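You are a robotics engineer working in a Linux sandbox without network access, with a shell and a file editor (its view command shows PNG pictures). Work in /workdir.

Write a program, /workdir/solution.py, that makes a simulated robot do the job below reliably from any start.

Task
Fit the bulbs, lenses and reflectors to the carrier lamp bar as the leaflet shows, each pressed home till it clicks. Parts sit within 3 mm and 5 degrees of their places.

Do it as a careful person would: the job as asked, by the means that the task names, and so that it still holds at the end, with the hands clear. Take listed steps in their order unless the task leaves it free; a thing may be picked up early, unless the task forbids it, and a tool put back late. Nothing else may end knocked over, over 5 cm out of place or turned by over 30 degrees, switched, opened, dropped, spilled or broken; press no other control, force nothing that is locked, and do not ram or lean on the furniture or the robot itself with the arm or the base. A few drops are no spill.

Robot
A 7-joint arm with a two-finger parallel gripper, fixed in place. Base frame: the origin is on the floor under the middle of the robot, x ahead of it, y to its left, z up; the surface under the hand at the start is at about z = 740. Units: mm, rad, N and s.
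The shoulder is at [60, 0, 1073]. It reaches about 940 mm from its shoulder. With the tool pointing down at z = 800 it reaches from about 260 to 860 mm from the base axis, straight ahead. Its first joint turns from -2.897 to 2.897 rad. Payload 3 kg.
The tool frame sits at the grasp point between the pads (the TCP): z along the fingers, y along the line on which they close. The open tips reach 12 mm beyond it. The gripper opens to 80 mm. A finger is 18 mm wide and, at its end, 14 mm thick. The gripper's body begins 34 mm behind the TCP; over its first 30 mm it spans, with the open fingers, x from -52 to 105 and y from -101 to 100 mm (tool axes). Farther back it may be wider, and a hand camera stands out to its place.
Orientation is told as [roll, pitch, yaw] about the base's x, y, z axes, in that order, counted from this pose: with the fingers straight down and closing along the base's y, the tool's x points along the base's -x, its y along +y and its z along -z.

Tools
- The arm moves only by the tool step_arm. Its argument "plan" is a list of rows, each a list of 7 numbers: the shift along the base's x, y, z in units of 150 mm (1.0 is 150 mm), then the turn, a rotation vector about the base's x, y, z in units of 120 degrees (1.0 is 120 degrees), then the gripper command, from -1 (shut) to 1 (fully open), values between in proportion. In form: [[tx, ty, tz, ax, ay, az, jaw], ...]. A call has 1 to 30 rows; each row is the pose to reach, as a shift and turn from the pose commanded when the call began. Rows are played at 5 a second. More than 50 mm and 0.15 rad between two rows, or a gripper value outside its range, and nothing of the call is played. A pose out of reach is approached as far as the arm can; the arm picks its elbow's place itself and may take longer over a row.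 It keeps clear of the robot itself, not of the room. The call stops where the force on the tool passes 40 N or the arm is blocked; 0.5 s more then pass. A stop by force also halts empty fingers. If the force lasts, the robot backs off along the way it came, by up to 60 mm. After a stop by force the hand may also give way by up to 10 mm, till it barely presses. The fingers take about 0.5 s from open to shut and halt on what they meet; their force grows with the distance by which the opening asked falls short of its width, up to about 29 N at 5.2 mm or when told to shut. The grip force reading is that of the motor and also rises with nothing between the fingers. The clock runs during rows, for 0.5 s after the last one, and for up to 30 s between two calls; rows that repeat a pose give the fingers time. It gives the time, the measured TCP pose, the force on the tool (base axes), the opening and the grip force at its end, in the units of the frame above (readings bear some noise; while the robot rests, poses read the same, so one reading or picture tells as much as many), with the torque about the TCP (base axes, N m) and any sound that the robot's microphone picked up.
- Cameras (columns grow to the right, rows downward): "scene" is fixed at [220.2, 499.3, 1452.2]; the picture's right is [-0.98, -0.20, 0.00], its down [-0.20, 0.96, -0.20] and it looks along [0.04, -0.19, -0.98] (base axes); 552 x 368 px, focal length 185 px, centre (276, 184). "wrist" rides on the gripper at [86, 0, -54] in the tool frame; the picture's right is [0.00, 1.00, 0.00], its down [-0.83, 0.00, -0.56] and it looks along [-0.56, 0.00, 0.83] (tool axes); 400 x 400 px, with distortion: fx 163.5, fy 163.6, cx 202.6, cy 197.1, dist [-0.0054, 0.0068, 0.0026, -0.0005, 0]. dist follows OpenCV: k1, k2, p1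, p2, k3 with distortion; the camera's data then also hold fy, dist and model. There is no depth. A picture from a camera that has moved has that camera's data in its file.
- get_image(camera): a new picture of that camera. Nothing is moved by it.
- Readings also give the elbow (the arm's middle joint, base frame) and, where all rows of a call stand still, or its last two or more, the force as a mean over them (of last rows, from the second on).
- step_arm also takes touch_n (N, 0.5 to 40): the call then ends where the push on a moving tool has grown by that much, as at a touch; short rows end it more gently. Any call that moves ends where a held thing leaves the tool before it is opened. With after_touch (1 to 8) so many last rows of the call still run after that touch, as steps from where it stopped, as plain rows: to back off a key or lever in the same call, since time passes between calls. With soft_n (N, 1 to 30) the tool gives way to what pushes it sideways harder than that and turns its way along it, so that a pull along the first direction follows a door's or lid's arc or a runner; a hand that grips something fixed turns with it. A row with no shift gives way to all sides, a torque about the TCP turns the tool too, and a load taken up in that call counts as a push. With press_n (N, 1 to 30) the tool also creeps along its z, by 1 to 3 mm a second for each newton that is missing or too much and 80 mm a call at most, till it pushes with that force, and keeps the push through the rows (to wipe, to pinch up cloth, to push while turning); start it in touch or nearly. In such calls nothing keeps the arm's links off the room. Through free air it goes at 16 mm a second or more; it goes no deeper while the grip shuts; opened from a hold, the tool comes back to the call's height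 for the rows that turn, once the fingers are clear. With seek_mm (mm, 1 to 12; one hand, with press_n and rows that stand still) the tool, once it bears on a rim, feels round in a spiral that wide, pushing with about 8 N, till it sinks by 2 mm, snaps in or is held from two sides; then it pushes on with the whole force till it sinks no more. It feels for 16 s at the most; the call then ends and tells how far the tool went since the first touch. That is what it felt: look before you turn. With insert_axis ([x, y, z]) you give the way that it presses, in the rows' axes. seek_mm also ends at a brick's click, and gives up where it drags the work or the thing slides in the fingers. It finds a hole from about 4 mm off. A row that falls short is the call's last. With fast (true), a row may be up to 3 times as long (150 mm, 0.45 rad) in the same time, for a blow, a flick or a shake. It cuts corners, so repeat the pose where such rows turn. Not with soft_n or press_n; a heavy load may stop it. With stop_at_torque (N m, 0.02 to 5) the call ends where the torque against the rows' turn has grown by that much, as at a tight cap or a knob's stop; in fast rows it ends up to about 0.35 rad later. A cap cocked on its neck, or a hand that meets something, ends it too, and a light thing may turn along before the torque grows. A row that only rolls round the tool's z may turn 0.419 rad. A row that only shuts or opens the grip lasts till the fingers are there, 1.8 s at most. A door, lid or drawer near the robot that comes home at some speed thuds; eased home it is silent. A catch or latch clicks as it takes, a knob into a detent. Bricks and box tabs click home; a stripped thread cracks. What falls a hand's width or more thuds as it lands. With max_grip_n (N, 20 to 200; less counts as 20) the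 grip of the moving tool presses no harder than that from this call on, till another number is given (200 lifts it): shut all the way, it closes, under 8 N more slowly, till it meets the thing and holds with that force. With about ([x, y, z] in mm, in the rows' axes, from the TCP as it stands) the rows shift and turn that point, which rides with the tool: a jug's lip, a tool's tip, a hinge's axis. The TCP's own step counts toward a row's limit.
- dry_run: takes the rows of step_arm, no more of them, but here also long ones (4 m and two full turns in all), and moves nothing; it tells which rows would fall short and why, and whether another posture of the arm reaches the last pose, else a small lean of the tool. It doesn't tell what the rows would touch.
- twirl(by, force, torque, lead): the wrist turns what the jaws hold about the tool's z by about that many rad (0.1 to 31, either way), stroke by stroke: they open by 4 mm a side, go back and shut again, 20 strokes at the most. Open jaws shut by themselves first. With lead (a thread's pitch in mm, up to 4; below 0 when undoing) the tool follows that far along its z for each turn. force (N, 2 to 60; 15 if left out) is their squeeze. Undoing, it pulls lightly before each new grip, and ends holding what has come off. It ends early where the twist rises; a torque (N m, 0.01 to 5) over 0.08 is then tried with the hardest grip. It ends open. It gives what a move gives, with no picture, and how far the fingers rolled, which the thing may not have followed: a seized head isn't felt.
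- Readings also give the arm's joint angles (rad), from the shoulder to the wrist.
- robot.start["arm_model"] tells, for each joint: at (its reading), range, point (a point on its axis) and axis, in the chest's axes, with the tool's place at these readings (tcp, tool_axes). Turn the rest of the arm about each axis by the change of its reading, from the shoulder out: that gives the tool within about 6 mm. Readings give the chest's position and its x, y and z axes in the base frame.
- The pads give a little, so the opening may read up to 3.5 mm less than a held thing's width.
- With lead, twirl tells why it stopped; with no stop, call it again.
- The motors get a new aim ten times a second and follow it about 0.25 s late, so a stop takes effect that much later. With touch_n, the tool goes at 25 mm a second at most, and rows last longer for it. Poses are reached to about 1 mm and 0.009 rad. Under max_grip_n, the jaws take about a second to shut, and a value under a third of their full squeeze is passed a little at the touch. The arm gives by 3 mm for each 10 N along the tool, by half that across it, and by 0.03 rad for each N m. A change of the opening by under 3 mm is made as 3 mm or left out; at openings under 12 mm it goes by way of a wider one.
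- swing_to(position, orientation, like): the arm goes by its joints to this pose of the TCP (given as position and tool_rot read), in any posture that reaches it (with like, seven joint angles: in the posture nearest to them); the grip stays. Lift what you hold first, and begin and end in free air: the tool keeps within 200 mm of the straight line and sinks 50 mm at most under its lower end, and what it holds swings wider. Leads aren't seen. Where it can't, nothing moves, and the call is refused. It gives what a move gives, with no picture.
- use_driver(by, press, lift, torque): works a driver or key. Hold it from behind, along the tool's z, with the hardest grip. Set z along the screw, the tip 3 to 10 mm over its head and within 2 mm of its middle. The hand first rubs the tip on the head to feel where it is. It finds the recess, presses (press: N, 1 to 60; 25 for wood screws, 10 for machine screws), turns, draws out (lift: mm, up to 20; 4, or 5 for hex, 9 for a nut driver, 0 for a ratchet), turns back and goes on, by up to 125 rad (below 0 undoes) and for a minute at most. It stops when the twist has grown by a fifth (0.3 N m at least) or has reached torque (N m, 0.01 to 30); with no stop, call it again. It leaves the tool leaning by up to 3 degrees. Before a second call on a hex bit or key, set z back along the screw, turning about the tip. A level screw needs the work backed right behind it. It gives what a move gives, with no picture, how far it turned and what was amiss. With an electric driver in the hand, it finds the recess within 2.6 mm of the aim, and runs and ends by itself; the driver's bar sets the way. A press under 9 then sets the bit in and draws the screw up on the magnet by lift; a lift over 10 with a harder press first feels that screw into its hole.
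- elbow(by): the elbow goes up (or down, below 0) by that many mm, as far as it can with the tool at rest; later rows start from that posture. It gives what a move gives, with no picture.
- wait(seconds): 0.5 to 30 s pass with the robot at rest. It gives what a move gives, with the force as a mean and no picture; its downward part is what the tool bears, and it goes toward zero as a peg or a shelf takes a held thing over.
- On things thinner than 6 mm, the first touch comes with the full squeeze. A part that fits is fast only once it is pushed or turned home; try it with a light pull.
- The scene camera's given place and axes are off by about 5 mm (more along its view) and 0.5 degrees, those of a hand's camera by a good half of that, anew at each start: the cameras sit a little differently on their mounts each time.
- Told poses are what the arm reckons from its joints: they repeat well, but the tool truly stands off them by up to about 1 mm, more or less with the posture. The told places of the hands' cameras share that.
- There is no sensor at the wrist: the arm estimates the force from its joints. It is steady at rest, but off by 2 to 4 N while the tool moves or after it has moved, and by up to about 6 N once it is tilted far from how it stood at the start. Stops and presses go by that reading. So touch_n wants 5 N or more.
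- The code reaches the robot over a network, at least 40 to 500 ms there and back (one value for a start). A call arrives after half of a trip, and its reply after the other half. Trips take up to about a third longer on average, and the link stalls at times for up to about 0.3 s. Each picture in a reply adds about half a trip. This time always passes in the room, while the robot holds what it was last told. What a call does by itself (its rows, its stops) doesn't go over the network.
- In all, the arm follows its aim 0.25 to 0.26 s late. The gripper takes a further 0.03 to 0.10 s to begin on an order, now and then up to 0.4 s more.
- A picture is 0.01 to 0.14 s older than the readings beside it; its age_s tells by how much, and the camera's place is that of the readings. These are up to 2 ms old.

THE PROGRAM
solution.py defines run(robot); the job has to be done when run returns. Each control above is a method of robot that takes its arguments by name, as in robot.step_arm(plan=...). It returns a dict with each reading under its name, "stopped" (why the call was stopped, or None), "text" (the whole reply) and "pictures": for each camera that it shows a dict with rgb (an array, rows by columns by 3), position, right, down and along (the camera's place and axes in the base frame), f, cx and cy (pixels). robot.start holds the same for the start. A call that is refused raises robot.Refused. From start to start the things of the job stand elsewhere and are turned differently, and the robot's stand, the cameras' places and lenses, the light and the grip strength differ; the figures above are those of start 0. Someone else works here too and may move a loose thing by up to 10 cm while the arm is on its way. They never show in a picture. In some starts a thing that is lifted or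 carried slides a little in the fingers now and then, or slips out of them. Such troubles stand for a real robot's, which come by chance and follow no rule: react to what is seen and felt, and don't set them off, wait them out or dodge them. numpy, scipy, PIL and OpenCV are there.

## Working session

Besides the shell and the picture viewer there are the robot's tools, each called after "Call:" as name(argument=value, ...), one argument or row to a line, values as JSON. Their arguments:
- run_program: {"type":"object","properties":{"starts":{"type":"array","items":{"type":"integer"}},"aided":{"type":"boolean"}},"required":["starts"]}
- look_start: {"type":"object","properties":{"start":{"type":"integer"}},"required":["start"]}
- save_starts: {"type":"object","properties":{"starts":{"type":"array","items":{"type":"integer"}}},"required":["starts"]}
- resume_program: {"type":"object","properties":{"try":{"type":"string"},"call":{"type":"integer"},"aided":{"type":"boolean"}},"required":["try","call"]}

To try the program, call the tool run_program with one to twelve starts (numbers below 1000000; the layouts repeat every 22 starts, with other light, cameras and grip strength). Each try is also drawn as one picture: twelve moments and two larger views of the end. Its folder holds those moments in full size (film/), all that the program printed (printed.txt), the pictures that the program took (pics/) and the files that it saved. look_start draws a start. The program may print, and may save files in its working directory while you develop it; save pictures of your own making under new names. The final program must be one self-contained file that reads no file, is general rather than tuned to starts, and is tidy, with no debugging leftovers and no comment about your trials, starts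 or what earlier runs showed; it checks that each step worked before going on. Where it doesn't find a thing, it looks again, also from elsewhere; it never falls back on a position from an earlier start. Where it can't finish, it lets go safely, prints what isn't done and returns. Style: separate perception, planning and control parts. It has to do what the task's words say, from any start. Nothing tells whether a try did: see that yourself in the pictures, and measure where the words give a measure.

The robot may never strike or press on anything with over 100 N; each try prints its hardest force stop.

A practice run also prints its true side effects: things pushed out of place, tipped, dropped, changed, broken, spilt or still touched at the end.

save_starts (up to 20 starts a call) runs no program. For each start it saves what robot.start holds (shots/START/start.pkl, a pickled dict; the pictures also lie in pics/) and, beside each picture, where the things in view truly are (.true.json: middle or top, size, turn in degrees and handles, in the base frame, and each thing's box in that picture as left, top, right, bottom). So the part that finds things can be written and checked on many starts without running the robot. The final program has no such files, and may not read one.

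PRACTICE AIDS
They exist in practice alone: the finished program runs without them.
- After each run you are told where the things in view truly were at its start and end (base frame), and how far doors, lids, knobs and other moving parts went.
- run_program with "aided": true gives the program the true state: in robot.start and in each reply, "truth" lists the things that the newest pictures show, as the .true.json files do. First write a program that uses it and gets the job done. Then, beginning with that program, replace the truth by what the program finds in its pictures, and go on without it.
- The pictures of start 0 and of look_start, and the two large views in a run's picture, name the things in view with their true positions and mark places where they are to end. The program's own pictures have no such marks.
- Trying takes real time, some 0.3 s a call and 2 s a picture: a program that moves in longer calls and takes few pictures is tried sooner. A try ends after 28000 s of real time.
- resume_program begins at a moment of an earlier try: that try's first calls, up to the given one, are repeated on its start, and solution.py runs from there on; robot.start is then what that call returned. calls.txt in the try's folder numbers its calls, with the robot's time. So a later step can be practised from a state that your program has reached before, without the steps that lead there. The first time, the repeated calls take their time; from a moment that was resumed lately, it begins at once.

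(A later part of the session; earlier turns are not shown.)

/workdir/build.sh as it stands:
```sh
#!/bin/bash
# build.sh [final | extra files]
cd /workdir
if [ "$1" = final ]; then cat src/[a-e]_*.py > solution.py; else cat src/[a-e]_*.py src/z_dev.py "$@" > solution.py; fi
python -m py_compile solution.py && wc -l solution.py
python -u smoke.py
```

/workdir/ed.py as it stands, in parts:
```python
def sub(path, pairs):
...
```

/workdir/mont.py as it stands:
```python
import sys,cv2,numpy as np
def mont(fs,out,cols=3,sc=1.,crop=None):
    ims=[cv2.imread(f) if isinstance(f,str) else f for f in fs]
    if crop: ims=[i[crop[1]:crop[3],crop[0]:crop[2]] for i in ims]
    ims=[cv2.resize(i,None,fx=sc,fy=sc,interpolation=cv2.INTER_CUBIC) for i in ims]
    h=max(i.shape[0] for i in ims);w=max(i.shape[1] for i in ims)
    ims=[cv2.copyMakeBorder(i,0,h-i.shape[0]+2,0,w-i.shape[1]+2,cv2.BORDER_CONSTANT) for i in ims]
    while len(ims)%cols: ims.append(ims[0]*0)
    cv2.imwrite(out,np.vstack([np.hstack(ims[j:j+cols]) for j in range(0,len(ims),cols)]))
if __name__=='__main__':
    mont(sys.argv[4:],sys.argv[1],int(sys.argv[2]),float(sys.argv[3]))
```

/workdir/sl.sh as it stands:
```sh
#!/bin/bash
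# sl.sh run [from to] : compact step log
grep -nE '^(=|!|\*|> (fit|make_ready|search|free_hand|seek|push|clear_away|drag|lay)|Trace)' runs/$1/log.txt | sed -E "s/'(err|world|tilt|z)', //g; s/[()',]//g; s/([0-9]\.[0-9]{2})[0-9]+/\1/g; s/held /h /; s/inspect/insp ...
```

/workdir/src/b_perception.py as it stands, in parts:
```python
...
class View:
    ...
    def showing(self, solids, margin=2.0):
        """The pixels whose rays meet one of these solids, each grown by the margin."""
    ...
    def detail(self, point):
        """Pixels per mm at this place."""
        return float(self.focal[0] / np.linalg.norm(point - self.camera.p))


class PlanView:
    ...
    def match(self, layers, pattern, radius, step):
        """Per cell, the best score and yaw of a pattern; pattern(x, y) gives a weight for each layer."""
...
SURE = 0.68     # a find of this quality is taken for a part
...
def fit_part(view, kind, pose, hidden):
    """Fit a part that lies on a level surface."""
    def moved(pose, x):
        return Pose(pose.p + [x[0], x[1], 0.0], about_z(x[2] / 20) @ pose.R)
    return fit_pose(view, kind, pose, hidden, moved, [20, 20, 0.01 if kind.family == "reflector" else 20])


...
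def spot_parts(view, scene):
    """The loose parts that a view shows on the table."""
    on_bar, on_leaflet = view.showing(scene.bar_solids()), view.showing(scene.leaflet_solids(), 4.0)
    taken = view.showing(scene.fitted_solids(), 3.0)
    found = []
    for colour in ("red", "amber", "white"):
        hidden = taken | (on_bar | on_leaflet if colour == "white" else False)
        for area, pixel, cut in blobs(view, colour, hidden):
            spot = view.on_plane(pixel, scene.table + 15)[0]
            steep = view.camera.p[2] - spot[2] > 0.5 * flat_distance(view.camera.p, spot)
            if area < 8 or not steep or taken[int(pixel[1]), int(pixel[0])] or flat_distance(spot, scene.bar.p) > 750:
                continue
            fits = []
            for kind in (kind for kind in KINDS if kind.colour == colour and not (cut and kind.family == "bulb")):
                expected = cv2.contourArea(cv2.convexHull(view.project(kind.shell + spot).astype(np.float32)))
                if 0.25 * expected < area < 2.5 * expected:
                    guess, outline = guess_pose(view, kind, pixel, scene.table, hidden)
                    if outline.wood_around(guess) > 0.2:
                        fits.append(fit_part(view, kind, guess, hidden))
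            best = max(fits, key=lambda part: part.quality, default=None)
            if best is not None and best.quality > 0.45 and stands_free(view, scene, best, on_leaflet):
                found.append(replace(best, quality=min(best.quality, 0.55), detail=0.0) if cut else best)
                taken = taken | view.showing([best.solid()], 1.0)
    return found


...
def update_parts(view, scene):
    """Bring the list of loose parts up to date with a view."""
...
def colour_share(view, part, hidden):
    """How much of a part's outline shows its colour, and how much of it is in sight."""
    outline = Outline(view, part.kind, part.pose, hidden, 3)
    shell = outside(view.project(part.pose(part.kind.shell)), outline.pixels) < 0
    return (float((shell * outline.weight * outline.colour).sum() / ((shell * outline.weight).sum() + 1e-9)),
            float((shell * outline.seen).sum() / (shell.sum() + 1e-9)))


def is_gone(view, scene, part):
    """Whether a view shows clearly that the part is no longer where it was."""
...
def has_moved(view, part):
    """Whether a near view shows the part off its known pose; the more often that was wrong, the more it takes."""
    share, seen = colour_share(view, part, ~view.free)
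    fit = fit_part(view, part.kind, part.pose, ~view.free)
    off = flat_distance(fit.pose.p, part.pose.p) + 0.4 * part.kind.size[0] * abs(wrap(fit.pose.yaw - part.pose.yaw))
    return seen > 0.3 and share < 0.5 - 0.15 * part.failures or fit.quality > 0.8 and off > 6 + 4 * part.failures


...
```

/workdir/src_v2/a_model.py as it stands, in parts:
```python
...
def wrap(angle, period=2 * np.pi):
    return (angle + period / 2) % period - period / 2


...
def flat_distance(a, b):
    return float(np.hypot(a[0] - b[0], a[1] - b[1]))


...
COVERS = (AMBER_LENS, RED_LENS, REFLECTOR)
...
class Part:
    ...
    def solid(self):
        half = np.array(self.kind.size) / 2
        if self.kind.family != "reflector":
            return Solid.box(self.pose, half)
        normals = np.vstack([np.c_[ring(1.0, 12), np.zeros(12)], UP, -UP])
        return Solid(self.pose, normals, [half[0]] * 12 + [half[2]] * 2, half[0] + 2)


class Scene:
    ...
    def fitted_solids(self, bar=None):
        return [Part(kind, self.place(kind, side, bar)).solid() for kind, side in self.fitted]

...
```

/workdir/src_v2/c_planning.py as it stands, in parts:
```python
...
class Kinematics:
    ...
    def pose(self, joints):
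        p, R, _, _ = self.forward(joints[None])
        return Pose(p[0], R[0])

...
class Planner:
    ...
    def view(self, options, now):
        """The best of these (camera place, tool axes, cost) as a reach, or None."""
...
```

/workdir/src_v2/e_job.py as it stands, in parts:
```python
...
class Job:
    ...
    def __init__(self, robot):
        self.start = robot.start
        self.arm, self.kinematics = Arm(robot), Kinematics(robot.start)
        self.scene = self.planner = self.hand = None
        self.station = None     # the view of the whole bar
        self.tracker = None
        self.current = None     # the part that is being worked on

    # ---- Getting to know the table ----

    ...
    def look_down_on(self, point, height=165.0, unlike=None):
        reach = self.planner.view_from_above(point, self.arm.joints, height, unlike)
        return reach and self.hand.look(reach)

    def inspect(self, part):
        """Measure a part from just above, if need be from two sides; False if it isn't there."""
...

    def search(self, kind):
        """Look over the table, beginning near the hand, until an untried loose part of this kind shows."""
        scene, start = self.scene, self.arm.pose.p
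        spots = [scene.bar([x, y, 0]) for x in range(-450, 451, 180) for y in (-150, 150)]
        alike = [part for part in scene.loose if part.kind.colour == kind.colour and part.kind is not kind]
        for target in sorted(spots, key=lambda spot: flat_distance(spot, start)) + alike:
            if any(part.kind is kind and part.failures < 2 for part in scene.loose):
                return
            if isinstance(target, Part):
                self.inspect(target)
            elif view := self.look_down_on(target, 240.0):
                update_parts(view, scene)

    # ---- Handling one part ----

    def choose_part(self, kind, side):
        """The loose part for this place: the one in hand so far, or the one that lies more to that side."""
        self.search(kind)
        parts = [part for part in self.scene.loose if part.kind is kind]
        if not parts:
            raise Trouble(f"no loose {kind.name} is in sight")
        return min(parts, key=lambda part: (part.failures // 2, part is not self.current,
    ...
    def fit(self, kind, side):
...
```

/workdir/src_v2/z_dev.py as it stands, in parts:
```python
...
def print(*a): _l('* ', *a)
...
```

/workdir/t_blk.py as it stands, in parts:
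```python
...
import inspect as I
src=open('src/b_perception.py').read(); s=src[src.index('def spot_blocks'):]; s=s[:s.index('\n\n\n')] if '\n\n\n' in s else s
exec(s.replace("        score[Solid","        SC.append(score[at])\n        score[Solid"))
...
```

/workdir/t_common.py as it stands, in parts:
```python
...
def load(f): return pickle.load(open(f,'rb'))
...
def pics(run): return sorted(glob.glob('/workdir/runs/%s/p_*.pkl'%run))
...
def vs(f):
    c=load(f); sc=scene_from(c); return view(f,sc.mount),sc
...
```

```bash
cd /workdir && ./sl.sh 017_start58 | grep -v "= h \|felt" | cut -c1-150 | sed -n 1,110p; grep -n "= survey" runs/017_start58/log.txt | cut -c1-700
```

```text
33:= bar [518.9 447.4] -45.08 [1.1 0.2] -0.08 12
34:= survey bar [518.9 447.4 740.0] -45.1 mount [-0.3 -1.4 1.4] leaflet [625.0 599.0 740.0] 210 blocks 2 [smallB 0.92 large bulb 0.93 reflec
35:> fit amberB -1
36:> search amberB
41:= insp True amberB [557.8 291.5 749.5] q0.93 [0.8 -0.5 0.5] 82 91
42:> make_ready amberB [557.8 291.5 749.5] 14 q0.93 -1
59:> lay cost 0.2 [587.2 213.7 753.0] [-0.0 -0.0 -1.0] 31
72:> search amberB
79:= insp True amberB [588.9 221.4 749.5] q0.92 [0.9 0.4 0.5] 79 91
111:> push
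118:= insert amberB off [-1.4 0.2 0.1]
128:= bar [519.2 447.6] -45.09 [1.2 0.6] -0.09 11
129:> fit largeB -1
130:> search largeB
135:= insp True largeB [418.1 444.6 749.5] q0.93 [1.1 0.6 0.5] 81 91
136:> make_ready largeB [418.1 444.6 749.5] -24 q0.93 -1
156:> lay cost 1.1 [409.8 296.2 753.0] [0.0 -0.0 -1.0] 50
168:> search largeB
174:= insp True largeB [411.6 294.4 749.5] q0.95 [0.6 0.4 0.5] 81 91
202:> seek 4.0
204:> push
211:= insert largeB off [-1.0 -1.6 -0.9]
221:= bar [519.2 447.5] -45.08 [1.2 0.5] -0.08 10
222:> fit smallB -1
223:> search smallB
228:= insp True smallB [246.7 552.2 747.0] q0.95 [0.7 0.2 0.0] 0 89
229:> make_ready smallB [246.7 552.2 747.0] -157 q0.95 -1
247:> lay cost 1.6 [255.6 596.2 753.0] [0.0 -0.0 -1.0] 26
259:> search smallB
265:= insp True smallB [255.4 605.5 747.0] q0.93 [0.4 0.5 0.0] -89 89
294:> seek 4.0
296:= insert smallB off [-1.6 0.7 -0.6]
306:= bar [518.9 447.3] -45.07 [1.1 0.1] -0.07 8
307:> fit amberB 1
308:> search amberB
313:= insp True amberB [612.6 111.9 749.5] q0.93 [0.6 -0.1 0.5] 1 91
345:> push
350:= insert amberB off [0.1 -0.2 -1.0]
360:= bar [519.0 447.3] -45.08 [1.2 0.2] -0.08 7
361:> fit largeB 1
362:> search largeB
367:= insp True largeB [557.1 562.3 749.5] q0.95 [0.1 0.3 0.5] -82 91
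368:> make_ready largeB [557.1 562.3 749.5] 54 q0.95 1
388:> lay cost 0.0 [617.3 113.3 753.0] [0.0 -0.0 -1.0] 31
400:> search largeB
406:= insp True largeB [613.1 117.4 749.5] q0.95 [1.1 -0.6 0.5] -82 91
438:> push
444:= insert largeB off [-0.8 0.9 1.0]
454:= bar [519.1 447.3] -45.11 [1.2 0.3] -0.11 6
455:> fit smallB 1
456:> search smallB
461:= insp True smallB [521.7 169.4 747.0] q0.94 [0.7 -0.6 0.0] -1 89
468:!  take the smallB is not where it was call 329
469:*  right smallB: the small bulb is not where it was
470:> free_hand
478:= bar [519.2 447.3] -45.1 [1.3 0.3] -0.1 6
479:> search smallB
484:= insp True smallB [521.6 169.5 747.0] q0.94 [0.6 -0.5 0.0] -1 89
515:> seek 4.0
517:> seek 7.0
519:> push
525:= insert smallB off [-1.5 -0.7 -0.2]
535:= bar [519.3 445.5] -45.32 [0.6 -0.2] -0.32 5
536:> fit amber lens -1
537:> search amber lens
542:= insp True amber lens [841.0 386.7 765.0] q0.94 [2.0 0.7 0.0] 1 0
543:> make_ready amber lens [841.0 386.7 765.0] 14 q0.94 -1
558:> lay cost 0.0 [562.4 168.7 784.0] [-0.49 0.1 -0.87] 66
571:> search amber lens
577:= insp True amber lens [572.6 166.0 765.0] q0.95 [0.6 -0.0 0.0] 0 0
599:> push
603:= insert amber lens off [-1.0 0.7 0.0]
612:= bar [519.6 445.7] -45.33 [0.7 0.2] -0.33 4
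613:> fit red lens -1
614:> search red lens
619:= insp True red lens [249.5 426.8 765.0] q0.96 [0.5 0.8 0.0] -1 0
643:> push
651:= insert red lens off [-0.8 0.1 -0.1]
660:= bar [519.3 445.8] -45.34 [0.4 0.1] -0.34 3
661:> fit reflector -1
662:> search reflector
667:= insp True reflector [388.7 743.2 746.0] q0.92 [0.7 0.2 0.0] 43 0
668:> make_ready reflector [388.7 743.2 746.0] 0 q0.92 -1
689:> lay cost 1.6 [257.4 525.5 754.4] [0.16 -0.06 -0.98] 64
702:> search reflector
709:= insp True reflector [255.3 522.5 746.0] q0.92 [1.3 0.5 0.0] -87 0
738:> push
746:= insert reflector off [-0.7 0.5 1.3]
755:= bar [519.6 445.8] -45.35 [0.6 0.3] -0.35 2
756:> fit amber lens 1
757:> search amber lens
777:= insp True amber lens [264.1 735.0 765.0] q0.94 [0.1 1.0 0.0] -1 0
802:> push
809:= insert amber lens off [0.0 -0.1 0.3]
818:= bar [519.3 445.7] -45.33 [0.4 0.0] -0.33 2
819:> fit red lens 1
820:> search red lens
825:= insp True red lens [832.9 142.4 765.0] q0.98 [0.9 0.4 0.0] -1 0
848:> push
854:= insert red lens off [0.2 0.3 0.2]
863:= bar [519.6 445.6] -45.28 [0.6 0.2] -0.28 1
864:> fit reflector 1
865:> search reflector
870:= insp True reflector [653.0 180.8 746.0] q0.92 [1.0 -0.2 0.0] -57 0
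897:> push
904:= insert reflector off [-0.3 0.2 0.7]
913:= bar [519.6 445.6] -45.28 [0.7 0.1] -0.28 0
914:*  All parts are fitted and clicked home.
34:= survey bar [518.9, 447.4, 740.0] -45.1 mount [-0.3, -1.4, 1.4] leaflet [625.0, 599.0, 740.0] 210 blocks 2 [('small bulb', 0.92), ('large bulb', 0.93), ('reflector', 0.91), ('amber bulb', 0.93), ('amber lens', 0.97), ('red lens', 0.96), ('red lens', 0.97), ('amber lens', 0.98), ('small bulb', 0.9), ('reflector', 0.9), ('large bulb', 0.82), ('amber bulb', 0.87)]
```

```bash
cd /workdir && export OMP_NUM_THREADS=1 OPENBLAS_NUM_THREADS=1 && cat > t_hm.py <<'EOF'
# has_moved statistics over all takes
from t_common import *
import re,ast
for run in sys.argv[1:]:
    run=run.rstrip('/').split('/')[-1]
    L=open('runs/%s/log.txt'%run).read().split('\n')
    for i,l in enumerate(L):
        if l.startswith('> take'):
            m=re.match(r"> take \('(.*?)', (\[.*?\]), (-?\d+)",l); name,p,yaw=m.group(1),np.array(eval(m.group(2))),int(m.group(3))
            # picture after jaws (last pic before first touch_n move or trouble)
            n=None
            for l2 in L[i+1:]:
                if (mm:=re.match(r'  #(\d+) pic',l2)): n=int(mm.group(1))
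                if 'touch_n' in l2 or l2.startswith('!'): break
            if n is None: continue
            v,sc=vs('runs/%s/p_%04d.pkl'%(run,n))
            part=min(sc.loose,key=lambda q:np.linalg.norm(q.pose.p-p))
            share,seen=colour_share(v,part,~v.free); fit=fit_part(v,part.kind,part.pose,~v.free)
            off=flat_distance(fit.pose.p,part.pose.p); dy=np.degrees(wrap(fit.pose.yaw-part.pose.yaw))
            T=[t for t in v.truth or [] if part.kind.name in t['name']]
            t=min(T,key=lambda t:np.linalg.norm(t['centre']-part.pose.p)) if T else None
            te=flat_distance(np.array(t['centre']),part.pose.p) if t else -1
            hm=has_moved(v,part)
            if hm or te>3 or share<0.65 or off>3: print(run[4:],n,name,'share %.2f seen %.2f fitq %.2f off %.1f dyaw %.0f true off %.1f'%(share,seen,fit.quality,off,dy,te),hm)
EOF
python t_hm.py runs/016_* runs/017_*
```

```text
start51 219 amber bulb share 0.65 seen 1.00 fitq 0.66 off 2.4 dyaw -5 true off 1.2 False
start58 329 small bulb share 0.83 seen 1.00 fitq 0.83 off 2.3 dyaw -23 true off 1.0 True
start58 343 small bulb share 0.84 seen 1.00 fitq 0.84 off 1.9 dyaw -20 true off 0.8 True
start59 38 amber bulb share 0.58 seen 1.00 fitq 0.57 off 2.5 dyaw -11 true off 1.6 False
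start60 211 amber bulb share 0.64 seen 1.00 fitq 0.64 off 1.8 dyaw -5 true off 0.6 False
start61 167 small bulb share 0.98 seen 1.00 fitq 0.83 off 3.0 dyaw -21 true off 0.7 True
start64 52 amber bulb share 0.63 seen 1.00 fitq 0.65 off 1.6 dyaw 1 true off 0.6 False
start65 252 amber bulb share 0.70 seen 1.00 fitq 0.67 off 3.7 dyaw 3 true off 0.6 False
```

```bash
cd /workdir && export OMP_NUM_THREADS=1 OPENBLAS_NUM_THREADS=1 && cat > t_lost.py <<'EOF'
# find parts that get dropped from the list though truly still there
from t_common import *
for run in sys.argv[1:]:
    run=run.rstrip('/').split('/')[-1]
    fs=pics(run); prev=None
    for f in fs:
        c=load(f)
        if 'scene' not in c: continue
        s=c['scene']
        if prev is not None:
            pf,ps=prev
            for n,p,q,d in ps['loose']:
                if q>SURE and not any(np.linalg.norm(p[0]-p2[0])<25 for n2,p2,_,_ in s['loose']) and not (s['load'] and s['load'][0]==n):
                    v,sc=vs(pf); part=min(sc.loose,key=lambda x:np.linalg.norm(x.pose.p-p[0]))
                    T=[t for t in v.truth or [] if n in t['name']]
                    te=min([flat_distance(np.array(t['centre']),p[0]) for t in T] or [-1])
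                    print(run[4:],pf[-8:-4],n,np.round(p[0]),'q %.2f'%q,'true off %.0f'%te,'share/seen %.2f %.2f'%colour_share(v,part,~v.free),'gone',is_gone(v,sc,part),'detail %.2f'%v.detail(p[0]))
        prev=f,s
EOF
python t_lost.py runs/016_* runs/017_*
```

```text
start54 0519 amber lens [ 889. -308.  765.] q 0.96 true off 1 share/seen 0.78 1.00 gone False detail 1.17
start58 0188 amber lens [244. 670. 765.] q 0.97 true off 67 share/seen 0.12 1.00 gone True detail 1.07
```

```bash
cd /workdir && export OMP_NUM_THREADS=1 OPENBLAS_NUM_THREADS=1 && ls shots/0 shots/0/pics; python - <<'EOF'
import json,glob,numpy as np
for s in range(0,22):
    T=json.load(open(glob.glob('shots/%d/pics/*scene*.true.json'%s)[0]))
    if s==0: print(json.dumps(T)[:1500])
EOF
```

```text
shots/0:
pics
start.pkl

shots/0/pics:
000_scene.json
000_scene.png
000_scene.true.json
000_wrist.json
000_wrist.png
000_wrist.true.json
{"time_s": 0.0, "things": [{"name": "carrier lamp bar", "centre": [306.0, 518.0, 759.0], "size": [580.0, 84.0, 38.0], "yaw": -45.0, "tilt": 0, "foot_top_z": [740.0, 778.0], "box": [204, 154, 308, 302]}, {"name": "large bulb", "centre": [489.0, 460.0, 749.0], "size": [19.0, 19.0, 38.0], "yaw": 68.0, "tilt": 91, "foot_top_z": [738.0, 761.0], "box": [205, 193, 214, 201]}, {"name": "amber bulb", "centre": [255.0, 696.0, 750.0], "size": [19.0, 19.0, 38.0], "yaw": -8.0, "tilt": 91, "foot_top_z": [738.0, 761.0], "box": [253, 270, 259, 282]}, {"name": "small bulb", "centre": [381.0, 555.0, 747.0], "size": [14.0, 14.0, 30.0], "yaw": 21.0, "tilt": 89, "foot_top_z": [740.0, 754.0]}, {"name": "large bulb", "centre": [74.0, 454.0, 749.0], "size": [19.0, 19.0, 38.0], "yaw": 174.0, "tilt": 91, "foot_top_z": [738.0, 761.0], "box": [315, 212, 320, 222]}, {"name": "amber bulb", "centre":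 [553.0, 427.0, 749.0], "size": [19.0, 19.0, 38.0], "yaw": 74.0, "tilt": 91, "foot_top_z": [740.0, 759.0], "box": [192, 181, 199, 190]}, {"name": "round reflector", "centre": [3.0, 791.0, 746.0], "size": [52.0, 52.0, 12.0], "yaw": -26.0, "tilt": 0, "foot_top_z": [740.0, 752.0], "box": [315, 312, 331, 331]}, {"name": "red lens", "centre": [-68.0, 696.0, 765.0], "size": [92.0, 54.0, 50.0], "yaw": 37.0, "tilt": 0, "foot_top_z": [740.0, 790.0], "box": [332, 282, 368, 316]}, {"name": "amber lens", "centre": [181.0, 847.0, 765.0], "size": [54.0, 54.0, 50.0], "yaw": -119.0, "tilt": 0, "foot_top_z": [740.0, 790.0], "bo
```

View /workdir/start0/pics/000_scene.png

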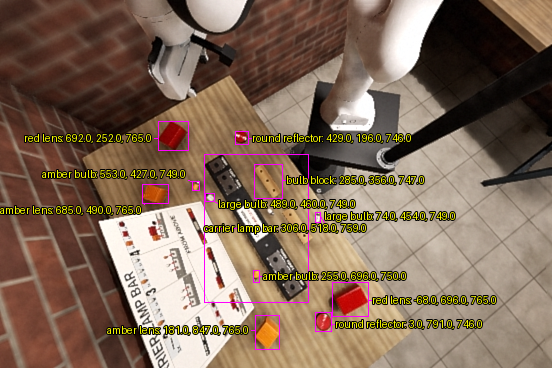

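```bash
cd /workdir && export OMP_NUM_THREADS=1 OPENBLAS_NUM_THREADS=1 && cat ed.py && python - <<'EOF'
from ed import sub
sub('src/b_perception.py',[
('''    off = flat_distance(fit.pose.p, part.pose.p) + 0.4 * part.kind.size[0] * abs(wrap(fit.pose.yaw - part.pose.yaw))
    return seen > 0.3 and share < 0.5 - 0.15 * part.failures or fit.quality > 0.8 and off > 6 + 4 * part.failures
''','''    lever = 10 if part.kind.family == "bulb" else 0.4 * part.kind.size[0]
    off = max(flat_distance(fit.pose.p, part.pose.p), lever * abs(wrap(fit.pose.yaw - part.pose.yaw)))
    return seen > 0.3 and share < 0.45 - 0.15 * part.failures or fit.quality > 0.8 and off > 5.5 + 4 * part.failures
'''),
('''    taken = view.showing(scene.fitted_solids(), 3.0)
    found = []
    for colour in ("red", "amber", "white"):
        hidden = taken | (on_bar | on_leaflet if colour == "white" else False)
''','''    taken = view.showing(scene.fitted_solids(), 3.0)
    gleaming = view.showing([part.solid() for part in scene.loose if part.kind in COVERS and part.quality > SURE], 0.0)
    found = []
    for colour in ("red", "amber", "white"):
        hidden = taken | (on_bar | on_leaflet | gleaming if colour == "white" else False)
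'''),
])
sub('src/e_job.py',[
(('    def search(self, kind):','    # ---- Handling one part ----'),'''    def search(self, kind):
        """Look over the table, beginning near the hand, until the loose parts of this kind are known."""
        scene, start = self.scene, self.arm.pose.p
        wanted = sum((kind, side) not in scene.fitted for side in (-1, 1))
        aside, height = ((0, 240.0), (90, 190.0), (45, 290.0))[self.searches % 3]
        spots = [scene.bar([x, y, 0]) for x in range(-450 - aside, 541, 180) for y in (-150, 150)]
        alike = [part for part in scene.loose if part.kind.colour == kind.colour and part.kind is not kind]
        for target in sorted(spots, key=lambda spot: flat_distance(spot, start)) + alike:
            if sum(part.kind is kind for part in scene.loose) >= wanted:
                return
            if isinstance(target, Part):
                self.inspect(target)
            elif view := self.look_down_on(target, height):
                update_parts(view, scene)
        self.searches += 1

'''),
('''        self.current = None     # the part that is being worked on
''','''        self.current = None     # the part that is being worked on
        self.searches = 0       # how often the whole table was searched in vain
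'''),
])
EOF
grep -n "def search" -A22 src/e_job.py
```

```text
def sub(path, pairs):
    s=open(path).read()
    for a,b in pairs:
        if isinstance(a,tuple):
            i=s.index(a[0]); j=s.index(a[1],i) if a[1] else len(s); s=s[:i]+b+s[j:]
        else:
            assert s.count(a)==1,(path,a,s.count(a)); s=s.replace(a,b)
    open(path,'w').write(s)
137:    def search(self, kind):
138-        """Look over the table, beginning near the hand, until the loose parts of this kind are known."""
139-        scene, start = self.scene, self.arm.pose.p
140-        wanted = sum((kind, side) not in scene.fitted for side in (-1, 1))
141-        aside, height = ((0, 240.0), (90, 190.0), (45, 290.0))[self.searches % 3]
142-        spots = [scene.bar([x, y, 0]) for x in range(-450 - aside, 541, 180) for y in (-150, 150)]
143-        alike = [part for part in scene.loose if part.kind.colour == kind.colour and part.kind is not kind]
144-        for target in sorted(spots, key=lambda spot: flat_distance(spot, start)) + alike:
145-            if sum(part.kind is kind for part in scene.loose) >= wanted:
146-                return
147-            if isinstance(target, Part):
148-                self.inspect(target)
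149-            elif view := self.look_down_on(target, height):
150-                update_parts(view, scene)
151-        self.searches += 1
152-
153-    # ---- Handling one part ----
154-
155-    def choose_part(self, kind, side):
156-        """The loose part for this place: the one in hand so far, or the one that lies more to that side."""
157-        self.search(kind)
158-        parts = [part for part in self.scene.loose if part.kind is kind]
159-        if not parts:
```

```bash
cd /workdir && export OMP_NUM_THREADS=1 OPENBLAS_NUM_THREADS=1 && python - <<'EOF'
from ed import sub
sub('src/e_job.py',[
('''            if sum(part.kind is kind for part in scene.loose) >= wanted:
                return
''','''            known = [part for part in scene.loose if part.kind is kind]
            if len(known) >= wanted and any(part.failures < 2 for part in known):
                return
'''),
])
EOF
python t_hm.py runs/016_* runs/017_* runs/014_*| grep -v "False" ; ./build.sh
```

```text
start1 95 large bulb share 0.00 seen 1.00 fitq 0.00 off 2.3 dyaw 1 true off 76.5 True
start4 197 amber bulb share 0.00 seen 1.00 fitq 0.00 off 6.0 dyaw -7 true off 99.4 True
1841 solution.py
smoke ok: swing_to
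```

Call:
run_program(
  starts=[66,67,68,69,70,71,72,74,75,79,83,57],
  aided=true,
)

```text
start 66: the program ran to its end; ended at 1062 s after 680 calls; force stops 0; side effects: none; picture: runs/018_start66/film.png
truly, at the start (base frame, mm): carrier lamp bar middle [306.0, 518.0, 759.0], turned -45.0 degrees; small bulb middle [248.0, 470.0, 747.0], turned 145.0 degrees; large bulb middle [489.0, 460.0, 749.0], turned 68.0 degrees; amber bulb middle [255.0, 696.0, 750.0], turned -8.0 degrees; small bulb middle [381.0, 555.0, 747.0], turned 21.0 degrees; large bulb middle [74.0, 454.0, 749.0], turned 174.0 degrees; amber bulb middle [553.0, 427.0, 749.0], turned 74.0 degrees; round reflector middle [3.0, 791.0, 746.0], turned -26.0 degrees; red lens middle [-68.0, 696.0, 765.0], turned 37.0 degrees; amber lens middle [181.0, 847.0, 765.0], turned -119.0 degrees; round reflector middle [429.0, 196.0, 746.0], turned -117.0 degrees; red lens middle [692.0, 252.0, 765.0], turned 73.0 degrees; amber lens middle [685.0, 490.0, 765.0], turned -8.0 degrees; bulb block middle [285.0, 356.0, 747.0], turned -45.0 degrees
truly, at the end (base frame, mm): carrier lamp bar middle [306.0, 518.0, 759.0], turned -45.0 degrees; round reflector middle [238.0, 586.0, 770.0], turned -86.0 degrees; red lens middle [183.0, 641.0, 789.0], turned 135.0 degrees; amber lens middle [126.0, 699.0, 789.0], turned 135.0 degrees; round reflector middle [374.0, 450.0, 770.0], turned -13.0 degrees; red lens middle [429.0, 395.0, 789.0], turned 135.0 degrees; amber lens middle [486.0, 338.0, 789.0], turned -46.0 degrees; leaflet middle [451.0, 704.0, 873.0], turned -48.0 degrees; bulb block middle [144.0, 497.0, 747.0], turned -45.0 degrees; bulb block middle [285.0, 356.0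, 747.0], turned -45.0 degrees
12 fitted; calls 680 sim 1062 cpu 53

start 67: the program ran to its end; ended at 1272 s after 706 calls; force stops 0; side effects: none; picture: runs/018_start67/film.png
truly, at the start (base frame, mm): carrier lamp bar middle [398.0, 496.0, 759.0], turned 136.0 degrees; large bulb middle [198.0, 322.0, 749.0], turned -106.0 degrees; amber bulb middle [264.0, 489.0, 749.0], turned 155.0 degrees; small bulb middle [433.0, 298.0, 747.0], turned 75.0 degrees; large bulb middle [409.0, 350.0, 749.0], turned -118.0 degrees; amber bulb middle [416.0, 109.0, 749.0], turned -149.0 degrees; round reflector middle [237.0, 844.0, 746.0], turned -47.0 degrees; red lens middle [99.0, 512.0, 765.0], turned -112.0 degrees; amber lens middle [88.0, 673.0, 765.0], turned -121.0 degrees; round reflector middle [614.0, 172.0, 746.0], turned -162.0 degrees; red lens middle [589.0, 39.0, 765.0], turned -127.0 degrees; amber lens middle [772.0, 199.0, 765.0], turned -67.0 degrees; bulb block middle [356.0, 285.0, 747.0], turned -45.0 degrees; bulb block middle [214.0, 426.0, 747.0], turned -45.0 degrees
truly, at the end (base frame, mm): carrier lamp bar middle [399.0, 495.0, 759.0], turned 136.0 degrees; round reflector middle [329.0, 562.0, 770.0], turned 100.0 degrees; red lens middle [273.0, 615.0, 789.0], turned -44.0 degrees; amber lens middle [214.0, 671.0, 789.0], turned -44.0 degrees; round reflector middle [468.0, 429.0, 770.0], turned -63.0 degrees; red lens middle [525.0, 376.0, 789.0], turned -44.0 degrees; amber lens middle [583.0, 320.0, 789.0], turned -44.0 degrees; leaflet middle [580.0, 638.0, 873.0], turned -58.0 degrees; bulb block middle [214.0, 426.0, 747.0], turned -45.0 degrees; bulb block middle [356.0, 285.0, 747.0], turned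 -45.0 degrees
12 fitted; calls 706 sim 1271 cpu 60

start 68: the program ran to its end; ended at 881 s after 588 calls; force stops 0; side effects: none; picture: runs/018_start68/film.png
truly, at the start (base frame, mm): carrier lamp bar middle [382.0, 533.0, 759.0], turned -48.0 degrees; large bulb middle [161.0, 561.0, 749.0], turned 150.0 degrees; amber bulb middle [350.0, 374.0, 749.0], turned -125.0 degrees; large bulb middle [575.0, 144.0, 749.0], turned -8.0 degrees; amber bulb middle [323.0, 449.0, 749.0], turned 45.0 degrees; round reflector middle [76.0, 433.0, 746.0], turned 4.0 degrees; red lens middle [-22.0, 614.0, 765.0], turned 56.0 degrees; amber lens middle [29.0, 713.0, 765.0], turned 69.0 degrees; round reflector middle [551.0, -1.0, 746.0], turned -24.0 degrees; red lens middle [529.0, 227.0, 765.0], turned 128.0 degrees; amber lens middle [657.0, 218.0, 765.0], turned -132.0 degrees; bulb block middle [356.0, 285.0, 747.0], turned -45.0 degrees; bulb block middle [214.0, 426.0, 747.0], turned -45.0 degrees
truly, at the end (base frame, mm): carrier lamp bar middle [382.0, 533.0, 759.0], turned -48.0 degrees; round reflector middle [318.0, 604.0, 770.0], turned 59.0 degrees; red lens middle [266.0, 662.0, 789.0], turned 132.0 degrees; amber lens middle [213.0, 723.0, 789.0], turned 132.0 degrees; round reflector middle [446.0, 461.0, 770.0], turned 108.0 degrees; red lens middle [498.0, 403.0, 789.0], turned 132.0 degrees; amber lens middle [552.0, 342.0, 789.0], turned -48.0 degrees; leaflet middle [588.0, 629.0, 873.0], turned -52.0 degrees; bulb block middle [214.0, 426.0, 747.0], turned -45.0 degrees; bulb block middle [356.0, 285.0, 747.0], turned -45.0 degrees
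12 fitted; calls 588 sim 880 cpu 51

start 69: the program ran to its end; ended at 894 s after 631 calls; force stops 0; side effects: none; picture: runs/018_start69/film.png
truly, at the start (base frame, mm): carrier lamp bar middle [558.0, 483.0, 759.0], turned -44.0 degrees; small bulb middle [438.0, 735.0, 747.0], turned 71.0 degrees; large bulb middle [497.0, 260.0, 749.0], turned -81.0 degrees; amber bulb middle [294.0, 638.0, 749.0], turned -147.0 degrees; small bulb middle [561.0, 346.0, 747.0], turned 27.0 degrees; large bulb middle [657.0, 256.0, 749.0], turned -64.0 degrees; amber bulb middle [698.0, 148.0, 749.0], turned -137.0 degrees; round reflector middle [348.0, 814.0, 746.0], turned 15.0 degrees; red lens middle [266.0, 546.0, 765.0], turned 159.0 degrees; amber lens middle [207.0, 697.0, 765.0], turned 105.0 degrees; round reflector middle [599.0, 177.0, 746.0], turned -180.0 degrees; red lens middle [822.0, 379.0, 765.0], turned 134.0 degrees; amber lens middle [814.0, 231.0, 765.0], turned -100.0 degrees; bulb block middle [532.0, 320.0, 747.0], turned -45.0 degrees
truly, at the end (base frame, mm): carrier lamp bar middle [557.0, 482.0, 759.0], turned -44.0 degrees; round reflector middle [488.0, 548.0, 770.0], turned -64.0 degrees; red lens middle [432.0, 603.0, 789.0], turned 136.0 degrees; amber lens middle [373.0, 659.0, 789.0], turned 136.0 degrees; round reflector middle [626.0, 415.0, 770.0], turned 121.0 degrees; red lens middle [682.0, 361.0, 789.0], turned 136.0 degrees; amber lens middle [740.0, 305.0, 789.0], turned -44.0 degrees; bulb block middle [532.0, 320.0, 747.0], turned -45.0 degrees; bulb block middle [391.0, 462.0, 747.0], turned -45.0 degrees; leaflet middle [720.0, 701.0, 873.0], turned -49.0 degrees
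12 fitted; calls 631 sim 894 cpu 62

start 70: the program ran to its end; ended at 1023 s after 560 calls; force stops 0; side effects: none; picture: runs/018_start70/film.png
truly, at the start (base frame, mm): carrier lamp bar middle [561.0, 336.0, 759.0], turned -45.0 degrees; small bulb middle [157.0, 591.0, 747.0], turned -47.0 degrees; large bulb middle [377.0, 415.0, 749.0], turned -77.0 degrees; amber bulb middle [661.0, 111.0, 749.0], turned -109.0 degrees; small bulb middle [815.0, 94.0, 747.0], turned 14.0 degrees; large bulb middle [384.0, 217.0, 749.0], turned -138.0 degrees; amber bulb middle [617.0, 392.0, 749.0], turned -72.0 degrees; round reflector middle [470.0, 612.0, 746.0], turned 93.0 degrees; red lens middle [254.0, 416.0, 765.0], turned 20.0 degrees; amber lens middle [182.0, 485.0, 765.0], turned 142.0 degrees; round reflector middle [854.0, 35.0, 746.0], turned 79.0 degrees; red lens middle [736.0, -22.0, 765.0], turned -127.0 degrees; amber lens middle [649.0, 17.0, 765.0], turned -6.0 degrees; bulb block middle [532.0, 179.0, 747.0], turned -45.0 degrees; bulb block middle [391.0, 320.0, 747.0], turned -45.0 degrees
truly, at the end (base frame, mm): carrier lamp bar middle [561.0, 336.0, 759.0], turned -45.0 degrees; round reflector middle [493.0, 404.0, 770.0], turned 32.0 degrees; red lens middle [438.0, 459.0, 789.0], turned -45.0 degrees; amber lens middle [381.0, 517.0, 789.0], turned 135.0 degrees; round reflector middle [629.0, 268.0, 770.0], turned 110.0 degrees; red lens middle [684.0, 213.0, 789.0], turned -45.0 degrees; amber lens middle [741.0, 156.0, 789.0], turned -45.0 degrees; leaflet middle [754.0, 471.0, 873.0], turned -40.0 degrees; bulb block middle [532.0, 179.0, 747.0], turned -45.0 degrees; bulb block middle [391.0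, 320.0, 747.0], turned -45.0 degrees
12 fitted; calls 560 sim 1022 cpu 52

start 71: the program ran to its end; ended at 988 s after 662 calls; force stops 0; side effects: none; picture: runs/018_start71/film.png
truly, at the start (base frame, mm): carrier lamp bar middle [534.0, 333.0, 759.0], turned -46.0 degrees; small bulb middle [382.0, 206.0, 747.0], turned -146.0 degrees; large bulb middle [307.0, 317.0, 749.0], turned -121.0 degrees; amber bulb middle [578.0, 482.0, 749.0], turned -120.0 degrees; small bulb middle [750.0, 223.0, 747.0], turned -19.0 degrees; large bulb middle [616.0, 399.0, 749.0], turned -46.0 degrees; amber bulb middle [526.0, 130.0, 749.0], turned 36.0 degrees; round reflector middle [435.0, 612.0, 746.0], turned 166.0 degrees; red lens middle [163.0, 576.0, 765.0], turned -4.0 degrees; amber lens middle [508.0, 524.0, 765.0], turned -64.0 degrees; round reflector middle [897.0, 239.0, 746.0], turned -29.0 degrees; red lens middle [678.0, -5.0, 765.0], turned -146.0 degrees; amber lens middle [783.0, 36.0, 765.0], turned 59.0 degrees; bulb block middle [391.0, 320.0, 747.0], turned -45.0 degrees; bulb block middle [482.0, 151.0, 747.0], turned -64.0 degrees; leaflet middle [744.0, 533.0, 873.0], turned -48.0 degrees
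truly, at the end (base frame, mm): carrier lamp bar middle [534.0, 333.0, 759.0], turned -46.0 degrees; round reflector middle [467.0, 401.0, 770.0], turned 105.0 degrees; red lens middle [413.0, 457.0, 789.0], turned -46.0 degrees; amber lens middle [356.0, 515.0, 789.0], turned -46.0 degrees; round reflector middle [601.0, 264.0, 770.0], turned 33.0 degrees; red lens middle [655.0, 208.0, 789.0], turned -46.0 degrees; amber lens middle [712.0, 150.0, 789.0], turned 135.0 degrees; leaflet middle [744.0, 533.0, 873.0], turned -48.0 degrees; bulb block middle [391.0, 320.0, 747.0], turned -45.0 degrees; bulb block middle [482.0, 151.0, 747.0], turned -64.0 degrees
12 fitted; calls 662 sim 988 cpu 56

start 72: the program ran to its end; ended at 914 s after 619 calls; force stops 0; side effects: none; picture: runs/018_start72/film.png
truly, at the start (base frame, mm): carrier lamp bar middle [481.0, 542.0, 759.0], turned -43.0 degrees; small bulb middle [325.0, 436.0, 747.0], turned 84.0 degrees; large bulb middle [637.0, 545.0, 749.0], turned -20.0 degrees; amber bulb middle [439.0, 313.0, 749.0], turned -132.0 degrees; small bulb middle [502.0, 641.0, 747.0], turned -85.0 degrees; large bulb middle [729.0, 284.0, 749.0], turned -117.0 degrees; amber bulb middle [413.0, 369.0, 749.0], turned -109.0 degrees; round reflector middle [166.0, 798.0, 746.0], turned 44.0 degrees; red lens middle [251.0, 601.0, 765.0], turned 68.0 degrees; amber lens middle [121.0, 667.0, 765.0], turned 44.0 degrees; round reflector middle [789.0, 387.0, 746.0], turned 55.0 degrees; red lens middle [594.0, 194.0, 765.0], turned 37.0 degrees; amber lens middle [764.0, 146.0, 765.0], turned 84.0 degrees; bulb block middle [497.0, 356.0, 747.0], turned -45.0 degrees; bulb block middle [355.0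, 497.0, 747.0], turned -45.0 degrees
truly, at the end (base frame, mm): carrier lamp bar middle [481.0, 542.0, 759.0], turned -43.0 degrees; round reflector middle [410.0, 607.0, 770.0], turned 138.0 degrees; red lens middle [353.0, 660.0, 789.0], turned 137.0 degrees; amber lens middle [294.0, 716.0, 789.0], turned 137.0 degrees; round reflector middle [551.0, 477.0, 770.0], turned -86.0 degrees; red lens middle [608.0, 424.0, 789.0], turned 137.0 degrees; amber lens middle [668.0, 368.0, 789.0], turned 137.0 degrees; bulb block middle [355.0, 497.0, 747.0], turned -45.0 degrees; bulb block middle [497.0, 356.0, 747.0], turned -45.0 degrees; leaflet middle [748.0, 651.0, 873.0], turned -47.0 degrees
12 fitted; calls 619 sim 914 cpu 56

start 74: the program ran to its end; ended at 920 s after 630 calls; force stops 0; side effects: none; picture: runs/018_start74/film.png
truly, at the start (base frame, mm): carrier lamp bar middle [473.0, 335.0, 759.0], turned -44.0 degrees; small bulb middle [490.0, 429.0, 747.0], turned -126.0 degrees; large bulb middle [568.0, 363.0, 749.0], turned -106.0 degrees; amber bulb middle [436.0, 489.0, 749.0], turned -64.0 degrees; small bulb middle [339.0, 205.0, 747.0], turned 150.0 degrees; large bulb middle [679.0, 313.0, 749.0], turned -33.0 degrees; amber bulb middle [750.0, 293.0, 749.0], turned -99.0 degrees; round reflector middle [303.0, 670.0, 746.0], turned 12.0 degrees; red lens middle [138.0, 465.0, 765.0], turned 49.0 degrees; amber lens middle [166.0, 789.0, 765.0], turned 175.0 degrees; round reflector middle [594.0, 30.0, 746.0], turned 121.0 degrees; red lens middle [491.0, 84.0, 765.0], turned -22.0 degrees; amber lens middle [783.0, 104.0, 765.0], turned -111.0 degrees; bulb block middle [285.0, 356.0, 747.0], turned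 -45.0 degrees; bulb block middle [426.0, 214.0, 747.0], turned -45.0 degrees; leaflet middle [604.0, 584.0, 873.0], turned -50.0 degrees
truly, at the end (base frame, mm): carrier lamp bar middle [473.0, 335.0, 759.0], turned -44.0 degrees; round reflector middle [404.0, 401.0, 770.0], turned 12.0 degrees; red lens middle [348.0, 456.0, 789.0], turned -44.0 degrees; amber lens middle [289.0, 512.0, 789.0], turned 136.0 degrees; round reflector middle [542.0, 268.0, 770.0], turned 78.0 degrees; red lens middle [599.0, 214.0, 789.0], turned -44.0 degrees; amber lens middle [657.0, 158.0, 789.0], turned -44.0 degrees; leaflet middle [604.0, 584.0, 873.0], turned -50.0 degrees; bulb block middle [426.0, 214.0, 747.0], turned -45.0 degrees; bulb block middle [285.0, 356.0, 747.0], turned -45.0 degrees
12 fitted; calls 630 sim 920 cpu 51

start 75: the program ran to its end; ended at 1041 s after 660 calls; force stops 0; side effects: none; picture: runs/018_start75/film.png
truly, at the start (base frame, mm): carrier lamp bar middle [518.0, 377.0, 759.0], turned -45.0 degrees; large bulb middle [575.0, 459.0, 749.0], turned 157.0 degrees; amber bulb middle [499.0, 541.0, 749.0], turned -159.0 degrees; small bulb middle [794.0, 197.0, 747.0], turned -17.0 degrees; large bulb middle [438.0, 179.0, 749.0], turned -153.0 degrees; amber bulb middle [757.0, 256.0, 749.0], turned -68.0 degrees; round reflector middle [154.0, 647.0, 746.0], turned 59.0 degrees; red lens middle [258.0, 456.0, 765.0], turned -97.0 degrees; amber lens middle [353.0, 739.0, 765.0], turned -139.0 degrees; round reflector middle [670.0, 364.0, 746.0], turned 60.0 degrees; red lens middle [608.0, 108.0, 765.0], turned -64.0 degrees; amber lens middle [853.0, 72.0, 765.0], turned 168.0 degrees; bulb block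 middle [497.0, 214.0, 747.0], turned -45.0 degrees
truly, at the end (base frame, mm): carrier lamp bar middle [519.0, 377.0, 759.0], turned -45.0 degrees; round reflector middle [451.0, 445.0, 770.0], turned 165.0 degrees; red lens middle [396.0, 500.0, 789.0], turned -45.0 degrees; amber lens middle [338.0, 557.0, 789.0], turned 135.0 degrees; round reflector middle [586.0, 309.0, 770.0], turned -16.0 degrees; red lens middle [641.0, 254.0, 789.0], turned -45.0 degrees; amber lens middle [699.0, 197.0, 789.0], turned 135.0 degrees; leaflet middle [632.0, 618.0, 873.0], turned -44.0 degrees; bulb block middle [356.0, 356.0, 747.0], turned -45.0 degrees; bulb block middle [497.0, 214.0, 747.0], turned -45.0 degrees
12 fitted; calls 660 sim 1040 cpu 59

start 79: the program ran to its end; ended at 842 s after 539 calls; force stops 0; side effects: none; picture: runs/018_start79/film.png
truly, at the start (base frame, mm): carrier lamp bar middle [448.0, 448.0, 759.0], turned -45.0 degrees; large bulb middle [387.0, 215.0, 749.0], turned -40.0 degrees; amber bulb middle [250.0, 359.0, 749.0], turned -82.0 degrees; small bulb middle [534.0, 74.0, 747.0], turned -54.0 degrees; large bulb middle [549.0, 208.0, 749.0], turned -85.0 degrees; amber bulb middle [347.0, 248.0, 749.0], turned 113.0 degrees; round reflector middle [161.0, 523.0, 746.0], turned 140.0 degrees; red lens middle [149.0, 764.0, 765.0], turned 173.0 degrees; amber lens middle [366.0, 772.0, 765.0], turned 71.0 degrees; round reflector middle [659.0, 368.0, 746.0], turned -123.0 degrees; red lens middle [903.0, 297.0, 765.0], turned -70.0 degrees; amber lens middle [802.0, 233.0, 765.0], turned 146.0 degrees; bulb block middle [426.0, 285.0, 747.0], turned -45.0 degrees
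truly, at the end (base frame, mm): carrier lamp bar middle [448.0, 448.0, 759.0], turned -45.0 degrees; round reflector middle [380.0, 515.0, 770.0], turned -160.0 degrees; red lens middle [325.0, 571.0, 789.0], turned 135.0 degrees; amber lens middle [267.0, 628.0, 789.0], turned 135.0 degrees; round reflector middle [516.0, 380.0, 770.0], turned -30.0 degrees; red lens middle [571.0, 324.0, 789.0], turned -45.0 degrees; amber lens middle [628.0, 267.0, 789.0], turned 135.0 degrees; leaflet middle [654.0, 627.0, 873.0], turned -55.0 degrees; bulb block middle [285.0, 426.0, 747.0], turned -45.0 degrees; bulb block middle [426.0, 285.0, 747.0], turned -45.0 degrees
12 fitted; calls 539 sim 841 cpu 49

start 83: the program ran to its end; ended at 1045 s after 587 calls; force stops 0; side effects: none; picture: runs/018_start83/film.png
truly, at the start (base frame, mm): carrier lamp bar middle [500.0, 391.0, 759.0], turned 136.0 degrees; small bulb middle [530.0, 689.0, 747.0], turned 91.0 degrees; large bulb middle [447.0, 308.0, 749.0], turned -137.0 degrees; amber bulb middle [189.0, 501.0, 749.0], turned 173.0 degrees; small bulb middle [432.0, 183.0, 747.0], turned 68.0 degrees; large bulb middle [284.0, 309.0, 749.0], turned -90.0 degrees; amber bulb middle [371.0, 241.0, 749.0], turned 37.0 degrees; round reflector middle [447.0, 769.0, 746.0], turned -85.0 degrees; red lens middle [178.0, 605.0, 765.0], turned 131.0 degrees; amber lens middle [246.0, 365.0, 765.0], turned 45.0 degrees; round reflector middle [605.0, 93.0, 746.0], turned 56.0 degrees; red lens middle [656.0, 5.0, 765.0], turned -97.0 degrees; amber lens middle [784.0, 127.0, 765.0], turned -12.0 degrees; bulb block middle [497.0, 214.0, 747.0], turned -45.0 degrees; bulb block middle [356.0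, 356.0, 747.0], turned -45.0 degrees
truly, at the end (base frame, mm): carrier lamp bar middle [500.0, 391.0, 759.0], turned 136.0 degrees; round reflector middle [431.0, 457.0, 770.0], turned -9.0 degrees; red lens middle [374.0, 511.0, 789.0], turned 136.0 degrees; amber lens middle [316.0, 567.0, 789.0], turned 137.0 degrees; round reflector middle [570.0, 324.0, 770.0], turned 162.0 degrees; red lens middle [626.0, 270.0, 789.0], turned -44.0 degrees; amber lens middle [685.0, 214.0, 789.0], turned -44.0 degrees; bulb block middle [356.0, 356.0, 747.0], turned -45.0 degrees; leaflet middle [786.0, 462.0, 873.0], turned -56.0 degrees; bulb block middle [497.0, 214.0, 747.0], turned -45.0 degrees
12 fitted; calls 587 sim 1044 cpu 49

start 57: the program ran to its end; ended at 797 s after 543 calls; force stops 0; side effects: none; picture: runs/018_start57/film.png
truly, at the start (base frame, mm): carrier lamp bar middle [447.0, 448.0, 759.0], turned -45.0 degrees; small bulb middle [304.0, 487.0, 747.0], turned -143.0 degrees; large bulb middle [387.0, 215.0, 749.0], turned -40.0 degrees; amber bulb middle [250.0, 360.0, 749.0], turned -82.0 degrees; small bulb middle [534.0, 74.0, 747.0], turned -54.0 degrees; large bulb middle [549.0, 208.0, 749.0], turned -85.0 degrees; amber bulb middle [347.0, 248.0, 749.0], turned 113.0 degrees; round reflector middle [161.0, 523.0, 746.0], turned 140.0 degrees; red lens middle [148.0, 764.0, 765.0], turned 173.0 degrees; amber lens middle [365.0, 773.0, 765.0], turned 71.0 degrees; round reflector middle [659.0, 368.0, 746.0], turned -123.0 degrees; red lens middle [903.0, 297.0, 765.0], turned -70.0 degrees; amber lens middle [802.0, 233.0, 765.0], turned 146.0 degrees; bulb block middle [285.0, 426.0, 747.0], turned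 -45.0 degrees; bulb block middle [426.0, 285.0, 747.0], turned -45.0 degrees
truly, at the end (base frame, mm): carrier lamp bar middle [448.0, 448.0, 759.0], turned -45.0 degrees; round reflector middle [380.0, 516.0, 770.0], turned -160.0 degrees; red lens middle [324.0, 571.0, 789.0], turned 135.0 degrees; amber lens middle [267.0, 628.0, 789.0], turned 135.0 degrees; round reflector middle [515.0, 380.0, 770.0], turned -34.0 degrees; red lens middle [571.0, 325.0, 789.0], turned -45.0 degrees; amber lens middle [628.0, 268.0, 789.0], turned 135.0 degrees; leaflet middle [653.0, 627.0, 873.0], turned -55.0 degrees; bulb block middle [285.0, 426.0, 747.0], turned -45.0 degrees; bulb block middle [426.0, 285.0, 747.0], turned -45.0 degrees
12 fitted; calls 543 sim 797 cpu 52
```

```bash
cd /workdir; cp -r src src_v3; python summ.py runs/018*
```

```text
018_start57 (x41)p|mp|mp|p|sp|p|p|p|p|p|CDp|mp| bar [1.6 1.  0.1] insp 2.1
018_start66 mp|mp|mp|mp|mmp|
    542: right small bulb: the small bulb is not between the fingers
   mR613p|mp|p|p|p|p|p| bar [0.7  0.6  0.17] insp 2.5
018_start67 msp|mp|mss
    301: left small bulb: the small bulb did not click, 1.7 mm over its seat
   mssp|mp|p|mp|
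    636: left amber lens: the amber lens is not between the fingers
   p|p|p|p|p|mp| bar [0.6  0.9  0.51] insp 1.4
018_start68 (x41)mp|mp|p|mp|mp|p|p|p|mp|p|p|p| bar [0.8  1.   0.28] insp 1.5
018_start69 mp|mp|mp|p|mp|mp|
    546: left amber lens: the amber lens is not where it was
   (x559)p|p|mp|p|CDp|p| bar [0.2  0.6  0.45] insp 1.5
018_start70 (x38)(x46)mp|mp|p|mp|p|mp|p|p|p|p|p|p| bar [0.3  0.4  0.07] insp 1.6
018_start71 mp|R150p|mp|mp|mp|mp|p|STOP602
    604: left red lens: the red lens is not between the fingers
   p|p|p|p|mp| bar [0.3  1.   0.23] insp 1.3
018_start72 p|mp|mp|p|mp|sp|p|p|STOP574
    578: left reflector: the reflector is not between the fingers
   mp|p|p|mp| bar [0.7  1.   0.09] insp 2.0
018_start74 mp|mp|mp|p|mp|mp|p|STOP606
    608: left red lens: the red lens is not between the fingers
   p|p|p|p|p| bar [0.3  0.9  0.14] insp 2.5
018_start75 
    60: left amber bulb: the amber bulb is not between the fingers
   mp|mp|mp|mp|p|mp|p|p|THUD682
    684: left reflector: the reflector is not between the fingers
   mp|p|p|p| bar [1.2  0.5  0.15] insp 1.8
018_start79 (x41)sp|mp|mp|s|sp|p|p|p|p|p|CDp|ms| bar [0.7  1.3  0.19] insp 1.6
018_start83 (x41)mp|mp|p|p|mp|mp|p|p|p|p|p|mp| bar [1.5  0.5  0.52] insp 2.5
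```

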